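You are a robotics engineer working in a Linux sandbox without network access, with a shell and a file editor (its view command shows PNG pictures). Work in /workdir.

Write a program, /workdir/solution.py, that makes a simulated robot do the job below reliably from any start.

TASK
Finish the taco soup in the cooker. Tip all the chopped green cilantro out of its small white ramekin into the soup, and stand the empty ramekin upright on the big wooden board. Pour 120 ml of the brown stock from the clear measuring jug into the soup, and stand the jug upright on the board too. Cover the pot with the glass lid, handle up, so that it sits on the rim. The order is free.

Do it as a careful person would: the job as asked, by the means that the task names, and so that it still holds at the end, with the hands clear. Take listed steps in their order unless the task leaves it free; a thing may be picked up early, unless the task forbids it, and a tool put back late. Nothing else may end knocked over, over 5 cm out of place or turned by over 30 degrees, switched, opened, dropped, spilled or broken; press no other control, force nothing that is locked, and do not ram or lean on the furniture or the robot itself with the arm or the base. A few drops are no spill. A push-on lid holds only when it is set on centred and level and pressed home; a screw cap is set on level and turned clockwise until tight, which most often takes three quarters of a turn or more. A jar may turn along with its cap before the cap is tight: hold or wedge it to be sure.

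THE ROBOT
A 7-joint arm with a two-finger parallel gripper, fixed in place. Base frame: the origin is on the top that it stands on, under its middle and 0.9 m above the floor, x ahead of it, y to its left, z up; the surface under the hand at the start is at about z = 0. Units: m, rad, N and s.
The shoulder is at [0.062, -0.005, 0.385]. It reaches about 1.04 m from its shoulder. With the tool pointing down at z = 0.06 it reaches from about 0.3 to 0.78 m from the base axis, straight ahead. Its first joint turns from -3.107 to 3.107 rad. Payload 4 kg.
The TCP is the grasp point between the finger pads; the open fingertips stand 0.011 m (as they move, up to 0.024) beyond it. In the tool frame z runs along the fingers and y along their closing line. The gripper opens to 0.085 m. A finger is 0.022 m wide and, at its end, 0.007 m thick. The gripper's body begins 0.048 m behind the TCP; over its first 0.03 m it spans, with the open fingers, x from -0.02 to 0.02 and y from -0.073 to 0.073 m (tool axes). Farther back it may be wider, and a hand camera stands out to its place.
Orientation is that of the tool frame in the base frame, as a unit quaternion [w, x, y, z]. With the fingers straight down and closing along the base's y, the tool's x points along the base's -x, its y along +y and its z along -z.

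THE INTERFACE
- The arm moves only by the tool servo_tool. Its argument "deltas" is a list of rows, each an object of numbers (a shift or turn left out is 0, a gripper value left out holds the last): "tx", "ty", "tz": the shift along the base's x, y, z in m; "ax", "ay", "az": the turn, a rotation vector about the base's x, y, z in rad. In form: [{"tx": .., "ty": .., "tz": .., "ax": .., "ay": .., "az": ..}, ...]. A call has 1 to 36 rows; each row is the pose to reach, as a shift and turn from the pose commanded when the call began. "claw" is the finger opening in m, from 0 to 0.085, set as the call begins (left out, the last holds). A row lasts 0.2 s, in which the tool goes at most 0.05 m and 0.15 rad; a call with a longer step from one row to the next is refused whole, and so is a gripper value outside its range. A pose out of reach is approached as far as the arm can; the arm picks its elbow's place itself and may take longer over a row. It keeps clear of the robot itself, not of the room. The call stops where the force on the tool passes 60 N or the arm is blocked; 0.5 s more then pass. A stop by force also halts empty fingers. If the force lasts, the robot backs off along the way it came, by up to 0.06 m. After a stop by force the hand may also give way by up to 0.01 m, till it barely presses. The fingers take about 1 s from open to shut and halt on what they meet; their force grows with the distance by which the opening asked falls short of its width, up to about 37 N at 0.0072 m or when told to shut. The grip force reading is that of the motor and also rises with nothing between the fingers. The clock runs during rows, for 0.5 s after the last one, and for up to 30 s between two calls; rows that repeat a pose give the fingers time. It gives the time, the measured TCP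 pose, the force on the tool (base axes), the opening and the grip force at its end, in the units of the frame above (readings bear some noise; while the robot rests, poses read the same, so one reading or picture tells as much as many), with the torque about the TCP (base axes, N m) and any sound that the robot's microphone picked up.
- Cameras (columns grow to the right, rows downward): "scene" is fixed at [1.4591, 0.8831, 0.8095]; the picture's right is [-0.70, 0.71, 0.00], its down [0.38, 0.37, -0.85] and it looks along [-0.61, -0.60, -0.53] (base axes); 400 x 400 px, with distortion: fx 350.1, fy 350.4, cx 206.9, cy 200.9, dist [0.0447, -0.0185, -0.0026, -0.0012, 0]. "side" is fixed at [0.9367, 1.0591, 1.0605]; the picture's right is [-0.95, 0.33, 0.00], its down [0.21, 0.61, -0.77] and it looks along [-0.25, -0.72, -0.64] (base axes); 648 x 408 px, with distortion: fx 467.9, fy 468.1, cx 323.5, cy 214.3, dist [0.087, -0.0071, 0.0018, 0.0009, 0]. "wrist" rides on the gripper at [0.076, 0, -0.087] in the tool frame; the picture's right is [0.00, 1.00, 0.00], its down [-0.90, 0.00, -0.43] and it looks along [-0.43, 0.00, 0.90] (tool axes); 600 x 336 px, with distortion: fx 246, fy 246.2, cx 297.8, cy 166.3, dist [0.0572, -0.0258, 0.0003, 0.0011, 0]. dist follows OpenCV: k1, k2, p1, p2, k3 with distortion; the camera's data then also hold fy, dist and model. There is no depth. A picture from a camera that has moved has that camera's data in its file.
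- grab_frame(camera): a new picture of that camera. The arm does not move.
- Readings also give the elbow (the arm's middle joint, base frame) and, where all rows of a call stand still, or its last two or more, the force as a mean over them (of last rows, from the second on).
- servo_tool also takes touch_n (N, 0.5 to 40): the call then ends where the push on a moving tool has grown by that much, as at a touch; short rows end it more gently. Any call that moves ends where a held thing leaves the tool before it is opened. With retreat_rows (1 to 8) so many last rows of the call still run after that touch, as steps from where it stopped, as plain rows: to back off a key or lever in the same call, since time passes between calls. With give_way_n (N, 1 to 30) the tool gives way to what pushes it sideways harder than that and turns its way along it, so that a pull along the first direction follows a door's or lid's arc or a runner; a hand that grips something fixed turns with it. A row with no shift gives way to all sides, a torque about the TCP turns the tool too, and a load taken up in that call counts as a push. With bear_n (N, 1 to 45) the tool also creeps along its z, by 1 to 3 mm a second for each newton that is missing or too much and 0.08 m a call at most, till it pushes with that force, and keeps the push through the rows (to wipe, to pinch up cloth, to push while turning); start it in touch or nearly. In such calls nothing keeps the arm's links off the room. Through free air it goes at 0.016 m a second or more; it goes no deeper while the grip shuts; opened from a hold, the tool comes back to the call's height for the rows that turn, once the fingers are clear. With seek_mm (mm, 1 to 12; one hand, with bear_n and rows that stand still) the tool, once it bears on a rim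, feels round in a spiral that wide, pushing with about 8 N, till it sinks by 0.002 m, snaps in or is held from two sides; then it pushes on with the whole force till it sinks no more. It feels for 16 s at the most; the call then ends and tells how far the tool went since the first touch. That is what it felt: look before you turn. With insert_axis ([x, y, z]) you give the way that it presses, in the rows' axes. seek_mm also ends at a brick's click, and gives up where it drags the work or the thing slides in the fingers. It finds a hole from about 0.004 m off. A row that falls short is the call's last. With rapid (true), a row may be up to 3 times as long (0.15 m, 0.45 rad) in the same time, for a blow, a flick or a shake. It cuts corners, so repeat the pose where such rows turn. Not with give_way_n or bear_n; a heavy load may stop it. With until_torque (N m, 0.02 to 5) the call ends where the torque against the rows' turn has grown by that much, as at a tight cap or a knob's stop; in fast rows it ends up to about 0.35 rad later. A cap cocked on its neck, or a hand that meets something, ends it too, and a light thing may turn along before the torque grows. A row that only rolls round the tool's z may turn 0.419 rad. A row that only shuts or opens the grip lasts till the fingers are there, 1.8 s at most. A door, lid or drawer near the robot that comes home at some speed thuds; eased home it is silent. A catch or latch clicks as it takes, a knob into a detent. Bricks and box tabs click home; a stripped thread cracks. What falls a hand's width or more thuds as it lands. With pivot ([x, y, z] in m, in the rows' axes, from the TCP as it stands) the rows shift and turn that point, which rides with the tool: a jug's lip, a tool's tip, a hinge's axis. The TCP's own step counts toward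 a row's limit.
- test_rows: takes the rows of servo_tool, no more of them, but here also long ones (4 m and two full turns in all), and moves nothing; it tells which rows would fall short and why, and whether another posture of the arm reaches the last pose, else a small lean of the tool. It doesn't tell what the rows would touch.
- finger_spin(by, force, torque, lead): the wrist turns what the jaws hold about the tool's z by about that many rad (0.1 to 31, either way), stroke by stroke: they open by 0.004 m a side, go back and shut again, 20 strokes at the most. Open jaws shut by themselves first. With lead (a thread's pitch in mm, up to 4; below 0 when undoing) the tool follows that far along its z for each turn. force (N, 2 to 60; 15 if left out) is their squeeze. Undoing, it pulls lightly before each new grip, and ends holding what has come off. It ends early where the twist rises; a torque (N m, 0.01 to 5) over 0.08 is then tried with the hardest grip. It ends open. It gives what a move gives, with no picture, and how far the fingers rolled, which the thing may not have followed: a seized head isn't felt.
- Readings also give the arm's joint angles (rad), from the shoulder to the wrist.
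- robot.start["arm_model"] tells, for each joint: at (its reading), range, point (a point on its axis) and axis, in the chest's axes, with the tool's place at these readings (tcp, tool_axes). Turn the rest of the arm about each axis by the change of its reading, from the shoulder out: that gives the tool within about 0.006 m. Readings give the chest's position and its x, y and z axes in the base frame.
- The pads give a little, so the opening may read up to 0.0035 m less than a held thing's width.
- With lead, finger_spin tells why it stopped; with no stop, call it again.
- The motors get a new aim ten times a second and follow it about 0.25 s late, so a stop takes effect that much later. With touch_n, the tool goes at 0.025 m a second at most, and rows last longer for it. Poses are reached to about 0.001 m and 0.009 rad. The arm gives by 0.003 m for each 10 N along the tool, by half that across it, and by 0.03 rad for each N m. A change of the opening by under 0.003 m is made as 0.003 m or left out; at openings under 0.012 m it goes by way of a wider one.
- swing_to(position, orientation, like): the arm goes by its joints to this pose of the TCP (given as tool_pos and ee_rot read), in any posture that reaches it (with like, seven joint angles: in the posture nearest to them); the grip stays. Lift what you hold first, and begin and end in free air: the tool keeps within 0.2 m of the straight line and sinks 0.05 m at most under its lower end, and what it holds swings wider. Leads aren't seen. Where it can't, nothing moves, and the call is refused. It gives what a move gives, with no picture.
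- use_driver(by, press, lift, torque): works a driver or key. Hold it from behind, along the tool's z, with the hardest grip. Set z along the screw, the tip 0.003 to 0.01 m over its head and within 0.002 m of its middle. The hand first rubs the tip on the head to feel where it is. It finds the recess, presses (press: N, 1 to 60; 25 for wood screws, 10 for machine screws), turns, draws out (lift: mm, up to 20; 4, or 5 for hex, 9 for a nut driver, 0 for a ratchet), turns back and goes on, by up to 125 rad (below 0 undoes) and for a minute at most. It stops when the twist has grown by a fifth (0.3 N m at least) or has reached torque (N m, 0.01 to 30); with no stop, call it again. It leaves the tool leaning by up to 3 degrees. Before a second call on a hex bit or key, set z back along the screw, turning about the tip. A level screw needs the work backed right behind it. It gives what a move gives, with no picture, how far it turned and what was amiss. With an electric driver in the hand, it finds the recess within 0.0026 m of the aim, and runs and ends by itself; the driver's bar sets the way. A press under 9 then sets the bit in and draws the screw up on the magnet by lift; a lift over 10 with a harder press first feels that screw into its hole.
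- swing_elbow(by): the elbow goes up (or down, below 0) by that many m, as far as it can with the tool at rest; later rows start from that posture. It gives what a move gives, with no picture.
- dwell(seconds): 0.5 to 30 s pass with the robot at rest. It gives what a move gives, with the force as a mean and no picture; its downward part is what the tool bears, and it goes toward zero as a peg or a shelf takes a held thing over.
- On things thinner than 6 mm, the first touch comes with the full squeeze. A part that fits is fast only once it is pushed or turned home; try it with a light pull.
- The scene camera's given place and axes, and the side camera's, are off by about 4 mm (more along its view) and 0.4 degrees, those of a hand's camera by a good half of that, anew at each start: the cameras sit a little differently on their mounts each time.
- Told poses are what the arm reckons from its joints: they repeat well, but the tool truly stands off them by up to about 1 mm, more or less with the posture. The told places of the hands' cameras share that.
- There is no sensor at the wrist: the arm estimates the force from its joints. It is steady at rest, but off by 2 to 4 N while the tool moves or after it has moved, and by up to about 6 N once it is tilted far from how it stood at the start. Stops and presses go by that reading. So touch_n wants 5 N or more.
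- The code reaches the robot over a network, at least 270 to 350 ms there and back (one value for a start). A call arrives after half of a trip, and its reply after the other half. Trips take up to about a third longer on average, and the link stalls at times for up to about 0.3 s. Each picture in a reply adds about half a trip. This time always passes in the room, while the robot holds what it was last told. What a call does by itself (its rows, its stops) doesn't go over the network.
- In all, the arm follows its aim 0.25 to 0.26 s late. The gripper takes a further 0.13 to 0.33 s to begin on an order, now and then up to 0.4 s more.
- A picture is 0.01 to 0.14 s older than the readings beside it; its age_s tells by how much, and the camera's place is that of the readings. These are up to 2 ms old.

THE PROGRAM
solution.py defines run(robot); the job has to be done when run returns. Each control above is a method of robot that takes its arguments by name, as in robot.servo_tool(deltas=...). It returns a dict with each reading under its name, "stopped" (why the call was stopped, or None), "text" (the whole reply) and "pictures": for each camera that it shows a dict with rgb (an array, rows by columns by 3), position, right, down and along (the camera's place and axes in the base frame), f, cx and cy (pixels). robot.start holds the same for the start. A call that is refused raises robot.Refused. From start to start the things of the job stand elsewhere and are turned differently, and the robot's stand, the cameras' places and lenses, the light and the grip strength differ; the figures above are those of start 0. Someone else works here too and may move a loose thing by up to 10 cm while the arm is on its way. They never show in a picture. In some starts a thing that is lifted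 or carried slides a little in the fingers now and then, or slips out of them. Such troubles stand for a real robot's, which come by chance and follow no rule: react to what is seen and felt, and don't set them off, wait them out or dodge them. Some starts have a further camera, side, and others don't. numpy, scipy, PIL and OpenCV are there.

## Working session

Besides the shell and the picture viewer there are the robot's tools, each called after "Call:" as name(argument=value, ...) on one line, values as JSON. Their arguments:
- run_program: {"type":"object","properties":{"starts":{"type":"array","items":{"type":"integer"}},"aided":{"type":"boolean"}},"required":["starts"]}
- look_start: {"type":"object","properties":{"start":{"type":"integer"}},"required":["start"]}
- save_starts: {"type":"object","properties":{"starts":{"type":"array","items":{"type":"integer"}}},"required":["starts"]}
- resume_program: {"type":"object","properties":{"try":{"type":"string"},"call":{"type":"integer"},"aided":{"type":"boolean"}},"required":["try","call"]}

Start 0 reads:
time: 0.0
tool_pos: [0.3835, 0.198, 0.5522]
ee_rot: [0.0, 0.0, 1.0, 0.001]
wrist_force: [0.0, 0.0, 0.0]
wrist_torque: [0.0, 0.0, 0.0]
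width: 0.0853
finger_force: 0.1
joint angles: [0.319, 0.183, -0.298, 1.194, 0.054, 1.772, 2.539]
elbow: [0.1331, 0.018, 0.7992]
chest position: [-0.0002, 0.0, 0.3849]
chest axes: [[1.0, -0.0004, 0.0], [0.0004, 1.0, 0.0], [0.0, 0.0, 1.0]]
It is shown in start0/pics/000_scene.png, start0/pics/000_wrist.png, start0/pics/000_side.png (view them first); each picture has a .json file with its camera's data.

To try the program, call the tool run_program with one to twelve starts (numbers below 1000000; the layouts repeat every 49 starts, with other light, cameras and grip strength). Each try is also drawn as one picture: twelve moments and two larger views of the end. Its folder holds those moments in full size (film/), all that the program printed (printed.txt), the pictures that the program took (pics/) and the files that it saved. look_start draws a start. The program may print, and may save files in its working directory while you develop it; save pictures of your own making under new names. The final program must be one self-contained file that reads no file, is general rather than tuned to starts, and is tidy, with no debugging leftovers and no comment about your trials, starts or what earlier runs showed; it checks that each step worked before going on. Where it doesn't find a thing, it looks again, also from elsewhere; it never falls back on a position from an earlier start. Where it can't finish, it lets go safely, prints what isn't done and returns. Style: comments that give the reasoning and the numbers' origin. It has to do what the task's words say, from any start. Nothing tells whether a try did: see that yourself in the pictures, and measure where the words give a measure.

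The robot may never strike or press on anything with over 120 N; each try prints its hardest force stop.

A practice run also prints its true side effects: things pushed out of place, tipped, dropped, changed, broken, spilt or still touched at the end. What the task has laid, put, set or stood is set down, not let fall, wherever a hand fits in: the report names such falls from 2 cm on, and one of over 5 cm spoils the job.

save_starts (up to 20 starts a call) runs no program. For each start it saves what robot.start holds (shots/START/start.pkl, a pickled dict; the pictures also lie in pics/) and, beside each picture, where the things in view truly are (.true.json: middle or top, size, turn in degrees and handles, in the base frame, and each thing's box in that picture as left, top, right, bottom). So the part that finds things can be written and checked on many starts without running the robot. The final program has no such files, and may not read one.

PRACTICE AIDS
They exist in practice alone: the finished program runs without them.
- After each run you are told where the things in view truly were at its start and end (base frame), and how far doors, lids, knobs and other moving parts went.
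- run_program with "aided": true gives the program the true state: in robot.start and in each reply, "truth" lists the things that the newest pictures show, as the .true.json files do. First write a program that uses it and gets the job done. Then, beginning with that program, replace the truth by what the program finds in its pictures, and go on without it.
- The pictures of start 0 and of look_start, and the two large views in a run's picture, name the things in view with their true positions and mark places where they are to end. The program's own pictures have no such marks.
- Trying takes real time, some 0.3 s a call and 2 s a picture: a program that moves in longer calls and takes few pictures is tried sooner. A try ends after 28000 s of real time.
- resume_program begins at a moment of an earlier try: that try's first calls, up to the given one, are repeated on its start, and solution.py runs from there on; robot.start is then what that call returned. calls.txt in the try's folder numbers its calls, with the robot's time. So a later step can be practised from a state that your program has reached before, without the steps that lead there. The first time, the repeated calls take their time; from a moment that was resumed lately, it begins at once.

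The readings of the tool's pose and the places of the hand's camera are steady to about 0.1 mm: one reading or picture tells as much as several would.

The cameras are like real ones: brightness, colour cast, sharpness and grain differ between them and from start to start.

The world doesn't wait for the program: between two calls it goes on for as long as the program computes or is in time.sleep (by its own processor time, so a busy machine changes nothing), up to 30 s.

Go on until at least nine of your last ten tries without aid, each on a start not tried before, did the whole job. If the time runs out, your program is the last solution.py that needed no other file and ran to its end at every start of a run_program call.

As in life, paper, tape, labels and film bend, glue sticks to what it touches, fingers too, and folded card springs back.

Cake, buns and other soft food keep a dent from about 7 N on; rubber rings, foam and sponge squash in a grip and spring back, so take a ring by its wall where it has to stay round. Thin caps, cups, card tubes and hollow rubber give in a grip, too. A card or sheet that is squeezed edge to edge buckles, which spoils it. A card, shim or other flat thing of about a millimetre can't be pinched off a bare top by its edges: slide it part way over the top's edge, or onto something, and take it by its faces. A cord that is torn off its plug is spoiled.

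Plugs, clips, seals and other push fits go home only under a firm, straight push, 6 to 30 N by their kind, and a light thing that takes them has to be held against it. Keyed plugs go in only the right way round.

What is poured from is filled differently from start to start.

```bash
cd /workdir; ls -laR . | head -50; cat start0/pics/*.json; nproc; free -g; python3 -V
```

```text
.:
total 16
drwxr-xr-x  4 agent agent 4096 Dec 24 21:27 .
drwxr-xr-x 22 root  root  4096 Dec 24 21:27 ..
drwxr-xr-x  2 agent agent 4096 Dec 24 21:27 pics
drwxr-xr-x  3 agent agent 4096 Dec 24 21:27 start0

./pics:
total 8
drwxr-xr-x 2 agent agent 4096 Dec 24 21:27 .
drwxr-xr-x 4 agent agent 4096 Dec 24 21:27 ..

./start0:
total 12
drwxr-xr-x 3 agent agent 4096 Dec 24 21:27 .
drwxr-xr-x 4 agent agent 4096 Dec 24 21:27 ..
drwxr-xr-x 2 agent agent 4096 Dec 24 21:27 pics

./start0/pics:
total 880
drwxr-xr-x 2 agent agent   4096 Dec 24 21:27 .
drwxr-xr-x 3 agent agent   4096 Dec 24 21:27 ..
-rw-r--r-- 1 agent agent    276 Jan  1  1970 000_scene.json
-rw-r--r-- 1 agent agent 206337 Jan  1  1970 000_scene.png
-rw-r--r-- 1 agent agent    275 Jan  1  1970 000_side.json
-rw-r--r-- 1 agent agent 404873 Jan  1  1970 000_side.png
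-rw-r--r-- 1 agent agent    273 Jan  1  1970 000_wrist.json
-rw-r--r-- 1 agent agent 263204 Jan  1  1970 000_wrist.png
{"position": [1.4591, 0.8831, 0.8095], "right": [-0.6999, 0.7142, 0.0], "down": [0.375, 0.3675, -0.8511], "along": [-0.6079, -0.5957, -0.525], "f": 350.1, "cx": 206.9, "cy": 200.9, "fy": 350.4, "dist": [0.0447, -0.0185, -0.0026, -0.0012, 0], "model": "radial", "age_s": 0.127}{"position": [0.9367, 1.0591, 1.0605], "right": [-0.9455, 0.3257, 0.0], "down": [0.2092, 0.6071, -0.7666], "along": [-0.2497, -0.7248, -0.6421], "f": 467.9, "cx": 323.5, "cy": 214.3, "fy": 468.1, "dist": [0.087, -0.0071, 0.0018, 0.0009, 0], "model": "radial", "age_s": 0.134}{"position": [0.3081, 0.198, 0.6393], "right": [0.0015, 1.0, 0.0004], "down": [0.9031, -0.0015, 0.4296], "along": [0.4296, -0.0003, -0.9031], "f": 246.0, "cx": 297.8, "cy": 166.3, "fy": 246.2, "dist": [0.0572, -0.0258, 0.0003, 0.0011, 0], "model": "radial", "age_s": 0.105}2
               total        used        free      shared  buff/cache   available
Mem:               3           0           3           0           0           3
Swap:              0           0           0
Python 3.13.15
```

View /workdir/start0/pics/000_scene.png

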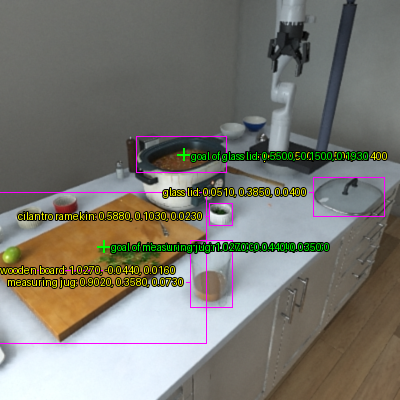

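View /workdir/start0/pics/000_wrist.png

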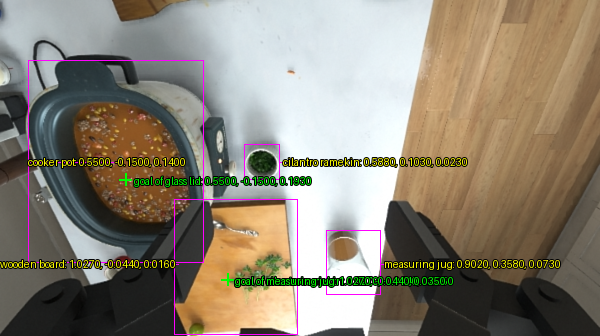

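View /workdir/start0/pics/000_side.png

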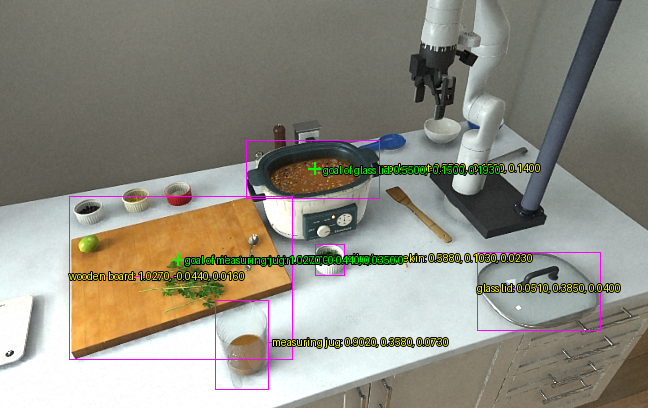

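Call:
save_starts(starts=[0,1,2,3,4,5,6,7,8,9,10,11,12,13,14,15,16,17,18,19])

```text
shots/0: start.pkl, pics/000_scene.true.json, pics/000_wrist.true.json, pics/000_side.true.json
shots/1: start.pkl, pics/000_scene.true.json, pics/000_wrist.true.json, pics/000_side.true.json
shots/2: start.pkl, pics/000_scene.true.json, pics/000_wrist.true.json, pics/000_side.true.json
shots/3: start.pkl, pics/000_scene.true.json, pics/000_wrist.true.json, pics/000_side.true.json
shots/4: start.pkl, pics/000_scene.true.json, pics/000_wrist.true.json, pics/000_side.true.json
shots/5: start.pkl, pics/000_scene.true.json, pics/000_wrist.true.json, pics/000_side.true.json
shots/6: start.pkl, pics/000_scene.true.json, pics/000_wrist.true.json, pics/000_side.true.json
shots/7: start.pkl, pics/000_scene.true.json, pics/000_wrist.true.json, pics/000_side.true.json
shots/8: start.pkl, pics/000_scene.true.json, pics/000_wrist.true.json, pics/000_side.true.json
shots/9: start.pkl, pics/000_scene.true.json, pics/000_wrist.true.json, pics/000_side.true.json
shots/10: start.pkl, pics/000_scene.true.json, pics/000_wrist.true.json, pics/000_side.true.json
shots/11: start.pkl, pics/000_scene.true.json, pics/000_wrist.true.json, pics/000_side.true.json
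shots/12: start.pkl, pics/000_scene.true.json, pics/000_wrist.true.json, pics/000_side.true.json
shots/13: start.pkl, pics/000_scene.true.json, pics/000_wrist.true.json, pics/000_side.true.json
shots/14: start.pkl, pics/000_scene.true.json, pics/000_wrist.true.json, pics/000_side.true.json
shots/15: start.pkl, pics/000_scene.true.json, pics/000_wrist.true.json, pics/000_side.true.json
shots/16: start.pkl, pics/000_scene.true.json, pics/000_wrist.true.json, pics/000_side.true.json
shots/17: start.pkl, pics/000_scene.true.json, pics/000_wrist.true.json, pics/000_side.true.json
shots/18: start.pkl, pics/000_scene.true.json, pics/000_wrist.true.json, pics/000_side.true.json
shots/19: start.pkl, pics/000_scene.true.json, pics/000_wrist.true.json, pics/000_side.true.json
```

Call:
save_starts(starts=[20,21,22,23,24,25,26,27,28,29,30,31,32,33,34,35,36,37,38,39])

```text
shots/20: start.pkl, pics/000_scene.true.json, pics/000_wrist.true.json, pics/000_side.true.json
shots/21: start.pkl, pics/000_scene.true.json, pics/000_wrist.true.json, pics/000_side.true.json
shots/22: start.pkl, pics/000_scene.true.json, pics/000_wrist.true.json, pics/000_side.true.json
shots/23: start.pkl, pics/000_scene.true.json, pics/000_wrist.true.json, pics/000_side.true.json
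shots/24: start.pkl, pics/000_scene.true.json, pics/000_wrist.true.json, pics/000_side.true.json
shots/25: start.pkl, pics/000_scene.true.json, pics/000_wrist.true.json, pics/000_side.true.json
shots/26: start.pkl, pics/000_scene.true.json, pics/000_wrist.true.json, pics/000_side.true.json
shots/27: start.pkl, pics/000_scene.true.json, pics/000_wrist.true.json, pics/000_side.true.json
shots/28: start.pkl, pics/000_scene.true.json, pics/000_wrist.true.json, pics/000_side.true.json
shots/29: start.pkl, pics/000_scene.true.json, pics/000_wrist.true.json, pics/000_side.true.json
shots/30: start.pkl, pics/000_scene.true.json, pics/000_wrist.true.json, pics/000_side.true.json
shots/31: start.pkl, pics/000_scene.true.json, pics/000_wrist.true.json, pics/000_side.true.json
shots/32: start.pkl, pics/000_scene.true.json, pics/000_wrist.true.json, pics/000_side.true.json
shots/33: start.pkl, pics/000_scene.true.json, pics/000_wrist.true.json, pics/000_side.true.json
shots/34: start.pkl, pics/000_scene.true.json, pics/000_wrist.true.json, pics/000_side.true.json
shots/35: start.pkl, pics/000_scene.true.json, pics/000_wrist.true.json, pics/000_side.true.json
shots/36: start.pkl, pics/000_scene.true.json, pics/000_wrist.true.json, pics/000_side.true.json
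shots/37: start.pkl, pics/000_scene.true.json, pics/000_wrist.true.json, pics/000_side.true.json
shots/38: start.pkl, pics/000_scene.true.json, pics/000_wrist.true.json, pics/000_side.true.json
shots/39: start.pkl, pics/000_scene.true.json, pics/000_wrist.true.json, pics/000_side.true.json
```

```bash
cd /workdir; ls -R shots/0; cat shots/0/pics/*.true.json; python3 -c "
import pickle
s=pickle.load(open('shots/0/start.pkl','rb'))
for k,v in s.items():
    if k=='pictures':
        for c,p in v.items(): print(c,{a:(b if a!='rgb' else b.shape) for a,b in p.items()})
    else: print(k,v)
"; pip list 2>/dev/null
```

```text
shots/0:
pics
start.pkl

shots/0/pics:
000_scene.json
000_scene.png
000_scene.true.json
000_side.json
000_side.png
000_side.true.json
000_wrist.json
000_wrist.png
000_wrist.true.json
{"time_s": 0.0, "things": [{"name": "cilantro ramekin", "centre": [0.588, 0.103, 0.023], "size": [0.09, 0.088, 0.046], "yaw": 140.0, "tilt": 0, "foot_top_z": [0.0, 0.046], "box": [209, 203, 232, 225]}, {"name": "cooker pot", "centre": [0.55, -0.15, 0.14], "size": [0.438, 0.301, 0.12], "yaw": 180.0, "tilt": 0, "foot_top_z": [0.08, 0.2], "handles": [[0.753, -0.154, 0.198], [0.347, -0.154, 0.198]], "box": [136, 136, 226, 172]}, {"name": "wooden board", "centre": [1.027, -0.044, 0.016], "size": [0.58, 0.445, 0.032], "yaw": -177.0, "tilt": 0, "foot_top_z": [0.0, 0.032], "box": [-1, 192, 206, 343]}, {"name": "measuring jug", "centre": [0.902, 0.358, 0.073], "size": [0.173, 0.12, 0.145], "yaw": 66.0, "tilt": 0, "foot_top_z": [0.0, 0.145], "handles": [[0.935, 0.432, 0.08]], "box": [190, 240, 232, 307]}, {"name": "glass lid", "centre": [0.051, 0.385, 0.04], "size": [0.32, 0.257, 0.081], "yaw": 1.0, "tilt": 0, "foot_top_z": [0.0, 0.081], "handles": [[0.051, 0.385, 0.07]], "box": [313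, 177, 384, 216]}, {"name": "cooker pot rim", "top": [0.55, -0.15, 0.193], "size": [0.008, 0.008], "yaw": 180.0}]}{"time_s": 0.0, "things": [{"name": "cilantro ramekin", "centre": [0.588, 0.103, 0.023], "size": [0.09, 0.088, 0.046], "yaw": 140.0, "tilt": 0, "foot_top_z": [0.0, 0.046], "box": [315, 244, 344, 275]}, {"name": "cooker pot", "centre": [0.55, -0.15, 0.14], "size": [0.438, 0.301, 0.12], "yaw": 180.0, "tilt": 0, "foot_top_z": [0.08, 0.2], "handles": [[0.753, -0.154, 0.198], [0.347, -0.154, 0.198]], "box": [246, 140, 379, 198]}, {"name": "wooden board", "centre": [1.027, -0.044, 0.016], "size": [0.58, 0.445, 0.032], "yaw": -177.0, "tilt": 0, "foot_top_z": [0.0, 0.032], "box": [69, 196, 292, 359]}, {"name": "measuring jug", "centre": [0.902, 0.358, 0.073], "size": [0.173, 0.12, 0.145], "yaw": 66.0, "tilt": 0, "foot_top_z": [0.0, 0.145], "handles": [[0.935, 0.432, 0.08]], "box": [215, 300, 268, 389]}, {"name": "glass lid", "centre": [0.051, 0.385, 0.04], "size": [0.32, 0.257, 0.081], "yaw": 1.0, "tilt": 0, "foot_top_z": [0.0, 0.081], "handles": [[0.051, 0.385, 0.07]], "box": [477, 252, 600, 330]}, {"name": "cooker pot rim", "top": [0.55, -0.15, 0.193], "size": [0.008, 0.008], "yaw": 180.0}]}{"time_s": 0.0, "things": [{"name": "cilantro ramekin", "centre": [0.588, 0.103, 0.023], "size": [0.09, 0.088, 0.046], "yaw": 140.0, "tilt": 0, "foot_top_z": [0.0, 0.046], "box": [244, 144, 279, 179]}, {"name": "cooker pot", "centre": [0.55, -0.15, 0.14], "size": [0.438, 0.301, 0.12], "yaw": 180.0, "tilt": 0, "foot_top_z": [0.08, 0.2], "handles": [[0.753, -0.154, 0.198], [0.347, -0.154, 0.198]], "box": [28, 60, 203, 262]}, {"name": "wooden board", "centre": [1.027, -0.044, 0.016], "size": [0.58, 0.445, 0.032], "yaw": -177.0, "tilt": 0, "foot_top_z": [0.0, 0.032], "box": [174, 199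, 297, 334]}, {"name": "measuring jug", "centre": [0.902, 0.358, 0.073], "size": [0.173, 0.12, 0.145], "yaw": 66.0, "tilt": 0, "foot_top_z": [0.0, 0.145], "handles": [[0.935, 0.432, 0.08]], "box": [326, 230, 380, 294]}, {"name": "glass lid", "centre": [0.051, 0.385, 0.04], "size": [0.32, 0.257, 0.081], "yaw": 1.0, "tilt": 0, "foot_top_z": [0.0, 0.081], "handles": [[0.051, 0.385, 0.07]]}, {"name": "cooker pot rim", "top": [0.55, -0.15, 0.193], "size": [0.008, 0.008], "yaw": 180.0}]}stopped None
text time: 0.0
tool_pos: [0.3835, 0.198, 0.5522]
ee_rot: [0.0, 0.0, 1.0, 0.001]
wrist_force: [0.0, 0.0, 0.0]
wrist_torque: [0.0, 0.0, 0.0]
width: 0.0853
finger_force: 0.1
joint angles: [0.319, 0.183, -0.298, 1.194, 0.054, 1.772, 2.539]
elbow: [0.1331, 0.018, 0.7992]
chest position: [-0.0002, 0.0, 0.3849]
chest axes: [[1.0, -0.0004, 0.0], [0.0004, 1.0, 0.0], [0.0, 0.0, 1.0]]
time 0.0
tool_pos [0.3835, 0.198, 0.5522]
ee_rot [0.0, 0.0, 1.0, 0.001]
wrist_force [0.0, 0.0, 0.0]
wrist_torque [0.0, 0.0, 0.0]
width 0.0853
finger_force 0.1
joint angles [0.319, 0.183, -0.298, 1.194, 0.054, 1.772, 2.539]
elbow [0.1331, 0.018, 0.7992]
chest position [-0.0002, 0.0, 0.3849]
chest axes [[1.0, -0.0004, 0.0], [0.0004, 1.0, 0.0], [0.0, 0.0, 1.0]]
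scene {'position': array([1.4591, 0.8831, 0.8095]), 'right': array([-0.6999,  0.7142,  0.    ]), 'down': array([ 0.375 ,  0.3675, -0.8511]), 'along': array([-0.6079, -0.5957, -0.525 ]), 'f': 350.1, 'cx': 206.9, 'cy': 200.9, 'fy': 350.4, 'dist': array([ 0.0447, -0.0185, -0.0026, -0.0012,  0.    ]), 'model': 'radial', 'age_s': 0.127, 'rgb': (400, 400, 3)}
wrist {'position': array([0.3081, 0.198 , 0.6393]), 'right': array([1.5e-03, 1.0e+00, 4.0e-04]), 'down': array([ 0.9031, -0.0015,  0.4296]), 'along': array([ 4.296e-01, -3.000e-04, -9.031e-01]), 'f': 246.0, 'cx': 297.8, 'cy': 166.3, 'fy': 246.2, 'dist': array([ 0.0572, -0.0258,  0.0003,  0.0011,  0.    ]), 'model': 'radial', 'age_s': 0.105, 'rgb': (336, 600, 3)}
side {'position': array([0.9367, 1.0591, 1.0605]), 'right': array([-0.9455,  0.3257,  0.    ]), 'down': array([ 0.2092,  0.6071, -0.7666]), 'along': array([-0.2497, -0.7248, -0.6421]), 'f': 467.9, 'cx': 323.5, 'cy': 214.3, 'fy': 468.1, 'dist': array([ 0.087 , -0.0071,  0.0018,  0.0009,  0.    ]), 'model': 'radial', 'age_s': 0.134, 'rgb': (408, 648, 3)}
arm_model {'at': [0.31922, 0.18361, -0.29793, 1.19363, 0.05411, 1.77099, 2.54015], 'range': [[-3.05433, 3.05433], [-2.19911, 2.19911], [-3.05433, 3.05433], [0.03491, 2.53073], [-3.05433, 3.05433], [-2.04204, 2.04204], [-3.05433, 3.05433]], 'point': [[0.06, 0.0, -0.1283], [0.0617, -0.0051, 0.0], [0.1002, 0.0009, 0.2069], [0.133, 0.0182, 0.4141], [0.2977, 0.1389, 0.456], [0.3832, 0.1978, 0.4772], [0.3832, 0.1981, 0.3097]], 'axis': [[0.0, 0.0, 1.0], [-0.3138, 0.9495, 0.0], [-0.1734, -0.0573, -0.9832], [-0.574, 0.8171, 0.0536], [-0.8079, -0.5544, -0.1997], [-0.5659, 0.8245, 0.0007], [-0.0003, -0.001, 1.0]], 'slides': [False, False, False, False, False, False, False], 'tcp': [0.3832, 0.1983, 0.1677], 'tool_axes': [[-1.0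, -0.0001, -0.0003], [-0.0001, 1.0, 0.001], [0.0003, 0.001, -1.0]]}
```

Call:
save_starts(starts=[40,41,42,43,44,45,46,47,48,49,50,51,52,53,54,55,56,57,58,59])

```text
shots/40: start.pkl, pics/000_scene.true.json, pics/000_wrist.true.json, pics/000_side.true.json
shots/41: start.pkl, pics/000_scene.true.json, pics/000_wrist.true.json, pics/000_side.true.json
shots/42: start.pkl, pics/000_scene.true.json, pics/000_wrist.true.json, pics/000_side.true.json
shots/43: start.pkl, pics/000_scene.true.json, pics/000_wrist.true.json, pics/000_side.true.json
shots/44: start.pkl, pics/000_scene.true.json, pics/000_wrist.true.json, pics/000_side.true.json
shots/45: start.pkl, pics/000_scene.true.json, pics/000_wrist.true.json, pics/000_side.true.json
shots/46: start.pkl, pics/000_scene.true.json, pics/000_wrist.true.json, pics/000_side.true.json
shots/47: start.pkl, pics/000_scene.true.json, pics/000_wrist.true.json, pics/000_side.true.json
shots/48: start.pkl, pics/000_scene.true.json, pics/000_wrist.true.json, pics/000_side.true.json
shots/49: start.pkl, pics/000_scene.true.json, pics/000_wrist.true.json, pics/000_side.true.json
shots/50: start.pkl, pics/000_scene.true.json, pics/000_wrist.true.json, pics/000_side.true.json
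shots/51: start.pkl, pics/000_scene.true.json, pics/000_wrist.true.json, pics/000_side.true.json
shots/52: start.pkl, pics/000_scene.true.json, pics/000_wrist.true.json, pics/000_side.true.json
shots/53: start.pkl, pics/000_scene.true.json, pics/000_wrist.true.json, pics/000_side.true.json
shots/54: start.pkl, pics/000_scene.true.json, pics/000_wrist.true.json, pics/000_side.true.json
shots/55: start.pkl, pics/000_scene.true.json, pics/000_wrist.true.json, pics/000_side.true.json
shots/56: start.pkl, pics/000_scene.true.json, pics/000_wrist.true.json, pics/000_side.true.json
shots/57: start.pkl, pics/000_scene.true.json, pics/000_wrist.true.json, pics/000_side.true.json
shots/58: start.pkl, pics/000_scene.true.json, pics/000_wrist.true.json, pics/000_side.true.json
shots/59: start.pkl, pics/000_scene.true.json, pics/000_wrist.true.json, pics/000_side.true.json
```

```bash
cd /workdir; cat > tab.py <<'E'
import json,pickle,glob
for s in range(60):
    try: st=pickle.load(open(f'shots/{s}/start.pkl','rb'))
    except: continue
    T={}
    for f in glob.glob(f'shots/{s}/pics/*.true.json'):
        for t in json.load(open(f))['things']: T[t['name']]=t
    o=f"{s:2d} tcp{st['tool_pos']} "
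    for n in ['cilantro ramekin','cooker pot','wooden board','measuring jug','glass lid']:
        t=T.get(n)
        o+=f"| {n.split()[-1][:3]} {t['centre']} {t['yaw']:.0f} " if t else '| none'
    print(o, 'side' in st)
    if s<6: print('    ',[(n,t['size']) for n,t in T.items()], st['scene']['position'],st['ee_rot'])
E
python3 tab.py
```

```text
 0 tcp[0.3835, 0.198, 0.5522] | ram [0.588, 0.103, 0.023] 140 | pot [0.55, -0.15, 0.14] 180 | boa [1.027, -0.044, 0.016] -177 | jug [0.902, 0.358, 0.073] 66 | lid [0.051, 0.385, 0.04] 1  FalseTraceback (most recent call last):
  File "/workdir/tab.py", line 13, in <module>
    if s<6: print('    ',[(n,t['size']) for n,t in T.items()], st['scene']['position'],st['ee_rot'])
                                                               ~~^^^^^^^^^
KeyError: 'scene'
```

```bash
cd /workdir; sed -i "s/'side' in st/'side' in st['pictures']/; s/st\['scene'\]/st['pictures']['scene']/" tab.py; python3 tab.py; python3 -c "
import numpy,scipy,cv2,PIL;print(numpy.__version__,scipy.__version__,cv2.__version__,PIL.__version__)
import matplotlib"
```

```text
 0 tcp[0.3835, 0.198, 0.5522] | ram [0.588, 0.103, 0.023] 140 | pot [0.55, -0.15, 0.14] 180 | boa [1.027, -0.044, 0.016] -177 | jug [0.902, 0.358, 0.073] 66 | lid [0.051, 0.385, 0.04] 1  True
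     [('cilantro ramekin', [0.09, 0.088, 0.046]), ('cooker pot', [0.438, 0.301, 0.12]), ('wooden board', [0.58, 0.445, 0.032]), ('measuring jug', [0.173, 0.12, 0.145]), ('glass lid', [0.32, 0.257, 0.081]), ('cooker pot rim', [0.008, 0.008])] [1.4591 0.8831 0.8095] [0.0, 0.0, 1.0, 0.001]
 1 tcp[0.2475, 0.3878, 0.4399] | ram [0.769, 0.263, 0.023] 20 | pot [0.6, 0.5, 0.14] 0 | boa [0.123, 0.393, 0.016] 3 | jug [0.533, -0.038, 0.073] -124 | lid [0.9, 0.02, 0.04] 0  True
     [('cilantro ramekin', [0.09, 0.088, 0.046]), ('cooker pot', [0.438, 0.301, 0.12]), ('wooden board', [0.58, 0.445, 0.032]), ('measuring jug', [0.173, 0.12, 0.145]), ('glass lid', [0.32, 0.257, 0.081]), ('cooker pot rim', [0.008, 0.008]), ('fluted teaspoon', [0.152, 0.032, 0.012]), ('cilantro leaf', [0.044, 0.034, 0.003])] [ 1.4052 -0.2139  0.6647] [0.0, 0.0, 1.0, 0.001]
 2 tcp[0.3638, -0.2812, 0.5201] | ram [0.619, 0.123, 0.023] 95 | pot [0.55, -0.15, 0.14] 180 | boa [1.027, -0.044, 0.016] -177 | jug [0.875, 0.362, 0.073] -49 | lid [0.112, 0.347, 0.04] 166  True
     [('cilantro ramekin', [0.09, 0.088, 0.046]), ('cooker pot', [0.438, 0.301, 0.12]), ('wooden board', [0.58, 0.445, 0.032]), ('measuring jug', [0.173, 0.12, 0.145]), ('glass lid', [0.32, 0.257, 0.081]), ('cooker pot rim', [0.008, 0.008])] [0.973  1.2459 0.6178] [0.0, 0.0, 1.0, 0.0]
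 3 tcp[0.3605, 0.1082, 0.5084] | ram [0.539, 0.241, 0.023] -32 | pot [0.6, 0.5, 0.14] 0 | boa [0.123, 0.393, 0.016] 3 | jug [0.329, -0.064, 0.073] 86 | lid [0.973, -0.038, 0.04] 4  True
     [('cilantro ramekin', [0.09, 0.088, 0.046]), ('cooker pot', [0.438, 0.301, 0.12]), ('wooden board', [0.58, 0.445, 0.032]), ('measuring jug', [0.173, 0.12, 0.145]), ('glass lid', [0.32, 0.257, 0.081]), ('cooker pot rim', [0.008, 0.008])] [ 0.3285 -1.2685  0.6027] [0.0, 0.0, 1.0, 0.0]
 4 tcp[0.448, 0.0781, 0.496] | ram [0.6, 0.111, 0.023] 52 | pot [0.55, -0.15, 0.14] 180 | boa [1.027, -0.044, 0.016] -177 | jug [0.801, 0.379, 0.073] 113 | lid [0.083, 0.36, 0.04] 179  True
2.3.5 1.16.1 4.12.0 12.3.0Traceback (most recent call last):
  File "/workdir/tab.py", line 13, in <module>
    if s<6: print('    ',[(n,t['size']) for n,t in T.items()], st['pictures']['scene']['position'],st['ee_rot'])
                             ~^^^^^^^^
KeyError: 'size'
Traceback (most recent call last):
  File "<string>", line 3, in <module>
    import matplotlib
ModuleNotFoundError: No module named 'matplotlib'
```

```bash
cd /workdir; sed -i "s/t\['size'\]/t.get('size')/; s/s<6/s<0/" tab.py; python3 tab.py; python3 - <<'E'
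import json,glob
seen={}
for f in glob.glob('shots/*/pics/*.true.json'):
    for t in json.load(open(f))['things']:
        seen.setdefault(t['name'],[]).append(t)
for n,l in seen.items(): print(n,len(l),set(str(t.get('size')) for t in l), l[0])
E
```

```text
 0 tcp[0.3835, 0.198, 0.5522] | ram [0.588, 0.103, 0.023] 140 | pot [0.55, -0.15, 0.14] 180 | boa [1.027, -0.044, 0.016] -177 | jug [0.902, 0.358, 0.073] 66 | lid [0.051, 0.385, 0.04] 1  True
 1 tcp[0.2475, 0.3878, 0.4399] | ram [0.769, 0.263, 0.023] 20 | pot [0.6, 0.5, 0.14] 0 | boa [0.123, 0.393, 0.016] 3 | jug [0.533, -0.038, 0.073] -124 | lid [0.9, 0.02, 0.04] 0  True
 2 tcp[0.3638, -0.2812, 0.5201] | ram [0.619, 0.123, 0.023] 95 | pot [0.55, -0.15, 0.14] 180 | boa [1.027, -0.044, 0.016] -177 | jug [0.875, 0.362, 0.073] -49 | lid [0.112, 0.347, 0.04] 166  True
 3 tcp[0.3605, 0.1082, 0.5084] | ram [0.539, 0.241, 0.023] -32 | pot [0.6, 0.5, 0.14] 0 | boa [0.123, 0.393, 0.016] 3 | jug [0.329, -0.064, 0.073] 86 | lid [0.973, -0.038, 0.04] 4  True
 4 tcp[0.448, 0.0781, 0.496] | ram [0.6, 0.111, 0.023] 52 | pot [0.55, -0.15, 0.14] 180 | boa [1.027, -0.044, 0.016] -177 | jug [0.801, 0.379, 0.073] 113 | lid [0.083, 0.36, 0.04] 179  True
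 5 tcp[0.2451, 0.285, 0.4905] | ram [0.582, 0.189, 0.023] 80 | pot [0.55, 0.5, 0.14] 0 | boa [0.073, 0.393, 0.016] 3 | jug [0.541, -0.054, 0.073] -12 | lid [0.943, 0.002, 0.04] 24  True
 6 tcp[0.3277, 0.2687, 0.5353] | ram [0.507, 0.134, 0.023] 155 | pot [0.55, -0.15, 0.14] 180 | boa [1.027, -0.044, 0.016] -177 | jug [0.886, 0.345, 0.073] -17 | lid [0.25, 0.33, 0.04] 180  True
 7 tcp[0.2335, 0.3739, 0.4746] | ram [0.477, 0.174, 0.023] -61 | pot [0.5, 0.5, 0.14] 0 | boa [0.023, 0.393, 0.016] 3 | jug [0.335, -0.082, 0.073] -173 | lid [0.983, -0.022, 0.04] 13  True
 8 tcp[0.185, 0.3273, 0.5005] | ram [0.714, 0.246, 0.023] -119 | pot [0.6, 0.5, 0.14] 0 | boa [0.123, 0.393, 0.016] 3 | jug [0.588, -0.035, 0.073] -161 | lid [0.969, -0.022, 0.04] 89  True
 9 tcp[0.3754, -0.0263, 0.561] | ram [0.514, 0.19, 0.023] -107 | pot [0.6, 0.5, 0.14] 0 | boa [0.123, 0.393, 0.016] 3 | jug [0.512, 0.018, 0.073] -153 | lid [0.9, 0.02, 0.04] 0  True
10 tcp[0.2197, 0.305, 0.5328] | ram [0.682, 0.238, 0.023] 172 | pot [0.6, 0.5, 0.14] 0 | boa [0.123, 0.393, 0.016] 3 | jug [0.646, -0.03, 0.073] 78 | lid [0.918, -0.01, 0.04] 6  True
11 tcp[0.3572, 0.1193, 0.5218] | ram [0.6, 0.207, 0.023] 39 | pot [0.6, 0.5, 0.14] 0 | boa [0.123, 0.393, 0.016] 3 | jug [0.392, 0.026, 0.073] -118 | lid [0.9, 0.02, 0.04] 0  True
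12 tcp[0.4745, 0.1766, 0.4651] | ram [0.6, 0.115, 0.023] -25 | pot [0.55, -0.15, 0.14] -180 | boa [1.027, -0.043, 0.016] -177 | jug [0.794, 0.312, 0.073] 34 | lid [0.082, 0.323, 0.04] 170  True
13 tcp[0.3454, -0.1499, 0.5345] | ram [0.506, 0.159, 0.023] -127 | pot [0.55, -0.15, 0.14] 180 | boa [1.027, -0.044, 0.016] -177 | jug [0.926, 0.335, 0.073] -24 | lid [0.25, 0.33, 0.04] 180  True
14 tcp[0.1846, 0.4285, 0.4398] | ram [0.609, 0.195, 0.023] 48 | pot [0.55, 0.5, 0.14] 0 | boa [0.073, 0.393, 0.016] 3 | jug [0.495, -0.024, 0.073] -15 | lid [0.907, -0.009, 0.04] 99  True
15 tcp[0.2459, 0.2849, 0.5565] | ram [0.603, 0.174, 0.023] -87 | pot [0.65, 0.5, 0.14] 0 | boa [0.173, 0.393, 0.016] 3 | jug [0.464, -0.062, 0.073] 114 | lid [0.974, 0.011, 0.04] 4  True
16 tcp[0.3761, -0.0152, 0.4993] | ram [0.501, 0.097, 0.023] -168 | pot [0.55, -0.15, 0.14] 180 | boa [1.027, -0.044, 0.016] -177 | jug [0.872, 0.37, 0.073] -75 | lid [0.06, 0.339, 0.04] -158  True
17 tcp[0.1953, 0.3218, 0.4908] | ram [0.601, 0.257, 0.023] 157 | pot [0.6, 0.5, 0.14] 0 | boa [0.123, 0.393, 0.016] 3 | jug [0.547, 0.029, 0.073] -60 | lid [0.988, 0.013, 0.04] 177  True
18 tcp[0.232, 0.2958, 0.509] | ram [0.552, 0.173, 0.023] 24 | pot [0.5, 0.5, 0.14] 0 | boa [0.023, 0.393, 0.016] 3 | jug [0.521, -0.008, 0.073] 66 | lid [0.931, 0.018, 0.04] -17  True
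19 tcp[0.2855, 0.3099, 0.4937] | ram [0.463, 0.109, 0.023] -141 | pot [0.55, -0.15, 0.14] 180 | boa [1.027, -0.044, 0.016] -177 | jug [0.698, 0.301, 0.073] 27 | lid [0.115, 0.346, 0.04] -99  True
20 tcp[0.3082, -0.2159, 0.5287] | ram [0.638, 0.152, 0.023] -130 | pot [0.55, -0.15, 0.14] 180 | boa [1.027, -0.044, 0.016] -177 | jug [0.778, 0.39, 0.073] -160 | lid [0.193, 0.341, 0.04] -86  True
21 tcp[0.3764, 0.1965, 0.4629] | ram [0.759, 0.243, 0.023] -93 | pot [0.6, 0.5, 0.14] 0 | boa [0.123, 0.393, 0.016] 3 | jug [0.398, -0.03, 0.073] 43 | lid [0.782, -0.041, 0.04] 176  True
22 tcp[0.4408, 0.131, 0.481] | ram [0.653, 0.251, 0.023] 18 | pot [0.6, 0.5, 0.14] 0 | boa [0.123, 0.393, 0.016] 3 | jug [0.544, 0.004, 0.073] 144 | lid [0.968, -0.008, 0.04] 14  True
23 tcp[0.3723, -0.0548, 0.5456] | ram [0.608, 0.168, 0.023] 85 | pot [0.5, 0.5, 0.14] 0 | boa [0.023, 0.393, 0.016] 3 | jug [0.324, -0.027, 0.073] 142 | lid [0.96, -0.009, 0.04] 102  True
24 tcp[0.4064, -0.154, 0.4726] | ram [0.328, 0.078, 0.023] -5 | pot [0.55, -0.15, 0.14] -180 | boa [1.027, -0.043, 0.016] -177 | jug [0.908, 0.359, 0.073] -128 | lid [0.141, 0.362, 0.04] -13  True
25 tcp[0.4229, 0.1262, 0.5137] | ram [0.53, -0.22, 0.023] -131 | pot [0.707, 0.0, 0.14] -45 | boa [0.294, 0.262, 0.016] -42 | jug [0.155, -0.261, 0.073] -42 | lid [0.686, -0.662, 0.04] -53  True
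26 tcp[0.3447, -0.1495, 0.561] | ram [0.262, -0.779, 0.023] 85 | pot [0.5, -0.6, 0.14] -90 | boa [0.393, -0.123, 0.016] -87 | jug [-0.001, -0.251, 0.073] 171 | lid [-0.018, -0.842, 0.04] -1  True
27 tcp[0.3643, -0.0931, 0.5608] | ram [0.782, 0.241, 0.023] 117 | pot [0.65, 0.5, 0.14] 0 | boa [0.173, 0.393, 0.016] 3 | jug [0.522, -0.043, 0.073] -164 | lid [0.933, -0.01, 0.04] 5  True
28 tcp[0.3727, 0.0557, 0.5486] | ram [0.457, 0.238, 0.023] -159 | pot [0.55, 0.5, 0.14] 0 | boa [0.073, 0.393, 0.016] 3 | jug [0.34, 0.038, 0.073] -20 | lid [0.896, -0.003, 0.04] 88  True
29 tcp[0.376, -0.0106, 0.5031] | ram [0.402, -0.082, 0.023] 33 | pot [0.636, 0.071, 0.14] -45 | boa [0.224, 0.333, 0.016] -42 | jug [0.256, -0.224, 0.073] 156 | lid [0.635, -0.637, 0.04] 128  True
30 tcp[0.3679, 0.0828, 0.5178] | ram [0.508, 0.125, 0.023] 1 | pot [0.55, -0.15, 0.14] 180 | boa [1.027, -0.044, 0.016] -177 | jug [0.818, 0.354, 0.073] -58 | lid [0.151, 0.358, 0.04] -172  True
31 tcp[0.2755, -0.2564, 0.4916] | ram [0.554, -0.272, 0.023] 4 | pot [0.778, -0.07, 0.14] -45 | boa [0.365, 0.191, 0.016] -42 | jug [0.183, -0.21, 0.073] 100 | lid [0.651, -0.622, 0.04] -45  True
32 tcp[0.3718, 0.2706, 0.5114] | ram [0.753, 0.225, 0.023] -99 | pot [0.7, 0.5, 0.14] 0 | boa [0.223, 0.393, 0.016] 3 | jug [0.312, 0.044, 0.073] 15 | lid [0.944, -0.009, 0.04] -91  True
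33 tcp[0.4398, 0.1368, 0.4849] | ram [0.357, 0.101, 0.023] 24 | pot [0.55, -0.15, 0.14] 180 | boa [1.027, -0.044, 0.016] -177 | jug [0.923, 0.319, 0.073] -144 | lid [0.165, 0.321, 0.04] 174  True
34 tcp[0.3872, 0.2479, 0.4753] | ram [0.406, -0.165, 0.023] -36 | pot [0.636, 0.071, 0.14] -45 | boa [0.224, 0.333, 0.016] -42 | jug [0.209, -0.273, 0.073] -157 | lid [0.603, -0.602, 0.04] -21  True
35 tcp[0.3633, 0.2814, 0.4859] | ram [0.474, 0.096, 0.023] 33 | pot [0.55, -0.15, 0.14] 180 | boa [1.027, -0.044, 0.016] -177 | jug [0.756, 0.382, 0.073] -147 | lid [0.134, 0.322, 0.04] 176  True
36 tcp[0.2096, 0.3122, 0.5234] | ram [0.558, 0.236, 0.023] -53 | pot [0.55, 0.5, 0.14] 0 | boa [0.073, 0.393, 0.016] 3 | jug [0.401, 0.03, 0.073] 72 | lid [0.871, 0.007, 0.04] -176  True
37 tcp[0.3726, 0.0494, 0.5134] | ram [0.528, 0.191, 0.023] -30 | pot [0.55, -0.15, 0.14] 180 | boa [1.027, -0.044, 0.016] -177 | jug [0.727, 0.4, 0.073] -84 | lid [0.127, 0.35, 0.04] -172  True
38 tcp[0.3929, 0.1662, 0.5299] | ram [0.552, 0.211, 0.023] -176 | pot [0.55, 0.5, 0.14] 0 | boa [0.073, 0.393, 0.016] 3 | jug [0.571, 0.025, 0.073] 164 | lid [0.925, -0.031, 0.04] -10  True
39 tcp[0.3675, 0.2764, 0.5183] | ram [0.549, 0.185, 0.023] -59 | pot [0.55, 0.5, 0.14] 0 | boa [0.073, 0.393, 0.016] 3 | jug [0.325, 0.002, 0.073] -127 | lid [0.916, 0.035, 0.04] 1  True
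40 tcp[0.3541, -0.2934, 0.4932] | ram [0.417, 0.111, 0.023] 85 | pot [0.55, -0.15, 0.14] 180 | boa [1.027, -0.044, 0.016] -177 | jug [0.895, 0.312, 0.073] -70 | lid [0.101, 0.347, 0.04] -150  True
41 tcp[0.3737, -0.2279, 0.4697] | ram [0.361, 0.101, 0.023] 153 | pot [0.55, -0.15, 0.14] -180 | boa [1.027, -0.043, 0.016] -177 | jug [0.932, 0.321, 0.073] 72 | lid [0.145, 0.367, 0.04] -177  True
42 tcp[0.36, 0.1107, 0.5295] | ram [0.515, 0.186, 0.023] -33 | pot [0.5, 0.5, 0.14] 0 | boa [0.023, 0.393, 0.016] 3 | jug [0.444, -0.033, 0.073] 146 | lid [0.849, 0.014, 0.04] 84  True
43 tcp[0.3373, 0.1668, 0.5584] | ram [0.516, 0.171, 0.023] 105 | pot [0.55, -0.15, 0.14] 180 | boa [1.027, -0.044, 0.016] -177 | jug [0.901, 0.331, 0.073] -149 | lid [0.119, 0.32, 0.04] 93  True
44 tcp[0.2024, 0.3171, 0.5199] | ram [0.729, 0.237, 0.023] -106 | pot [0.55, 0.5, 0.14] 0 | boa [0.073, 0.393, 0.016] 3 | jug [0.504, -0.035, 0.073] -38 | lid [0.85, 0.02, 0.04] 0  True
45 tcp[0.3763, -0.0118, 0.509] | ram [0.519, 0.135, 0.023] 6 | pot [0.55, -0.15, 0.14] 180 | boa [1.027, -0.044, 0.016] -177 | jug [0.792, 0.394, 0.073] 156 | lid [0.136, 0.338, 0.04] -170  True
46 tcp[0.3761, 0.0203, 0.4624] | ram [0.564, 0.119, 0.023] 163 | pot [0.55, -0.15, 0.14] 180 | boa [1.027, -0.044, 0.016] -177 | jug [0.913, 0.343, 0.073] -24 | lid [0.105, 0.363, 0.04] -17  True
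47 tcp[0.3605, 0.1071, 0.5582] | ram [0.595, -0.259, 0.023] 114 | pot [0.778, -0.07, 0.14] -45 | boa [0.365, 0.191, 0.016] -42 | jug [0.126, -0.251, 0.073] 143 | lid [0.589, -0.633, 0.04] 143  True
48 tcp[0.3614, 0.3413, 0.4644] | ram [0.544, 0.194, 0.023] -92 | pot [0.65, 0.5, 0.14] 0 | boa [0.173, 0.393, 0.016] 3 | jug [0.356, -0.075, 0.073] -167 | lid [0.793, -0.046, 0.04] 179  True
49 tcp[0.3464, -0.1458, 0.5595] | ram [0.588, 0.103, 0.023] 140 | pot [0.55, -0.15, 0.14] -180 | boa [1.027, -0.043, 0.016] -177 | jug [0.902, 0.358, 0.073] 66 | lid [0.051, 0.385, 0.04] 1  True
50 tcp[0.3585, 0.1147, 0.5436] | ram [0.769, 0.263, 0.023] 20 | pot [0.6, 0.5, 0.14] 0 | boa [0.123, 0.393, 0.016] 3 | jug [0.533, -0.038, 0.073] -124 | lid [0.9, 0.02, 0.04] 0  True
51 tcp[0.2843, 0.3089, 0.4732] | ram [0.619, 0.123, 0.023] 95 | pot [0.55, -0.15, 0.14] 180 | boa [1.027, -0.044, 0.016] -177 | jug [0.875, 0.362, 0.073] -49 | lid [0.112, 0.347, 0.04] 166  True
52 tcp[0.1495, 0.3453, 0.4814] | ram [0.539, 0.241, 0.023] -32 | pot [0.6, 0.5, 0.14] 0 | boa [0.123, 0.393, 0.016] 3 | jug [0.329, -0.064, 0.073] 86 | lid [0.973, -0.038, 0.04] 4  True
53 tcp[0.4226, 0.1814, 0.5356] | ram [0.6, 0.111, 0.023] 52 | pot [0.55, -0.15, 0.14] 180 | boa [1.027, -0.044, 0.016] -177 | jug [0.801, 0.379, 0.073] 113 | lid [0.083, 0.36, 0.04] 179  True
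54 tcp[0.2105, 0.3121, 0.4624] | ram [0.582, 0.189, 0.023] 80 | pot [0.55, 0.5, 0.14] 0 | boa [0.073, 0.393, 0.016] 3 | jug [0.541, -0.054, 0.073] -13 | lid [0.943, 0.002, 0.04] 24  True
55 tcp[0.4321, -0.07, 0.5042] | ram [0.507, 0.134, 0.023] 155 | pot [0.55, -0.15, 0.14] -180 | boa [1.027, -0.043, 0.016] -177 | jug [0.886, 0.346, 0.073] -17 | lid [0.25, 0.33, 0.04] -180  True
56 tcp[0.1813, 0.3295, 0.5355] | ram [0.477, 0.174, 0.023] -61 | pot [0.5, 0.5, 0.14] 0 | boa [0.023, 0.393, 0.016] 3 | jug [0.335, -0.082, 0.073] -173 | lid [0.983, -0.022, 0.04] 13  True
57 tcp[0.1984, 0.3196, 0.5337] | ram [0.714, 0.246, 0.023] -119 | pot [0.6, 0.5, 0.14] 0 | boa [0.123, 0.393, 0.016] 3 | jug [0.588, -0.035, 0.073] -161 | lid [0.969, -0.022, 0.04] 89  True
58 tcp[0.3499, 0.2981, 0.492] | ram [0.514, 0.19, 0.023] -107 | pot [0.6, 0.5, 0.14] 0 | boa [0.123, 0.393, 0.016] 3 | jug [0.512, 0.018, 0.073] -153 | lid [0.9, 0.02, 0.04] 0  True
59 tcp[0.1071, 0.3605, 0.5448] | ram [0.682, 0.238, 0.023] 172 | pot [0.6, 0.5, 0.14] 0 | boa [0.123, 0.393, 0.016] 3 | jug [0.646, -0.03, 0.073] 78 | lid [0.918, -0.01, 0.04] 6  True
cilantro ramekin 180 {'[0.09, 0.088, 0.046]'} {'name': 'cilantro ramekin', 'centre': [0.539, 0.241, 0.023], 'size': [0.09, 0.088, 0.046], 'yaw': -32.0, 'tilt': 0, 'foot_top_z': [0.0, 0.046], 'box': [333, 140, 371, 179]}
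cooker pot 180 {'[0.438, 0.301, 0.12]'} {'name': 'cooker pot', 'centre': [0.6, 0.5, 0.14], 'size': [0.438, 0.301, 0.12], 'yaw': 0.0, 'tilt': 0, 'foot_top_z': [0.08, 0.2], 'handles': [[0.397, 0.504, 0.198], [0.803, 0.504, 0.198]], 'box': [422, 112, 599, 288]}
wooden board 180 {'[0.58, 0.445, 0.032]'} {'name': 'wooden board', 'centre': [0.123, 0.393, 0.016], 'size': [0.58, 0.445, 0.032], 'yaw': 3.0, 'tilt': 0, 'foot_top_z': [0.0, 0.032], 'box': [331, -6, 574, 115]}
measuring jug 180 {'[0.173, 0.12, 0.145]'} {'name': 'measuring jug', 'centre': [0.329, -0.064, 0.073], 'size': [0.173, 0.12, 0.145], 'yaw': 86.0, 'tilt': 0, 'foot_top_z': [0.0, 0.145], 'handles': [[0.335, 0.016, 0.08]], 'box': [143, 34, 256, 110]}
glass lid 180 {'[0.32, 0.257, 0.081]'} {'name': 'glass lid', 'centre': [0.973, -0.038, 0.04], 'size': [0.32, 0.257, 0.081], 'yaw': 4.0, 'tilt': 0, 'foot_top_z': [0.0, 0.081], 'handles': [[0.973, -0.038, 0.07]], 'box': [212, 237, 294, 310]}
cooker pot rim 180 {'[0.008, 0.008]'} {'name': 'cooker pot rim', 'top': [0.6, 0.5, 0.193], 'size': [0.008, 0.008], 'yaw': 0.0}
cilantro leaf 111 {'[0.045, 0.036, 0.005]', '[0.044, 0.036, 0.004]', '[0.046, 0.036, 0.004]', '[0.044, 0.035, 0.004]', '[0.045, 0.036, 0.004]', '[0.046, 0.034, 0.004]', '[0.046, 0.035, 0.004]', '[0.045, 0.034, 0.004]', '[0.044, 0.034, 0.003]', '[0.044, 0.036, 0.005]', '[0.045, 0.033, 0.004]'} {'name': 'cilantro leaf', 'centre': [0.151, 0.271, 0.039], 'size': [0.046, 0.036, 0.004], 'yaw': 45.0, 'tilt': 7, 'foot_top_z': [0.034, 0.044], 'box': [267, 49, 286, 71]}
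fluted teaspoon 15 {'[0.152, 0.032, 0.012]'} {'name': 'fluted teaspoon', 'centre': [0.289, 0.346, 0.038], 'size': [0.152, 0.032, 0.012], 'yaw': 69.0, 'tilt': 0, 'foot_top_z': [0.031, 0.045], 'box': [281, 114, 346, 146]}
cilantro stem tip 3 {'None'} {'name': 'cilantro stem tip', 'centre': [0.121, 0.255, 0.041], 'moves': 'turns', 'axis': [0.16, 0.63, 0.76], 'pivot': [0.102, 0.261, 0.04], 'now': -0.3, 'shut_open': [-100.0, 100.0], 'box': [264, 29, 270, 54]}
cooker dial 18 {'None'} {'name': 'cooker dial', 'centre': [0.583, 0.031, 0.082], 'handles': [[0.583, 0.035, 0.082]], 'moves': 'turns', 'axis': [0.0, -1.0, 0.0], 'pivot': [0.583, 0.017, 0.082], 'now': 180.0, 'shut_open': [0.0, 180.0], 'box': [241, 152, 254, 171]}
multi-cooker 9 {'[0.448, 0.328, 0.194]'} {'name': 'multi-cooker', 'centre': [0.549, -0.148, 0.097], 'size': [0.448, 0.328, 0.194], 'yaw': -180.0, 'tilt': 0, 'foot_top_z': [0.0, 0.194], 'handles': [[0.767, -0.152, 0.154], [0.333, -0.152, 0.154]], 'box': [203, 44, 398, 270]}
cilantro stem 3 {'None'} {'name': 'cilantro stem', 'centre': [0.133, 0.266, 0.039], 'moves': 'turns', 'axis': [0.28, 0.96, -0.06], 'pivot': [0.113, 0.272, 0.039], 'now': -0.3, 'shut_open': [-100.0, 100.0], 'box': [256, 69, 260, 90]}
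```

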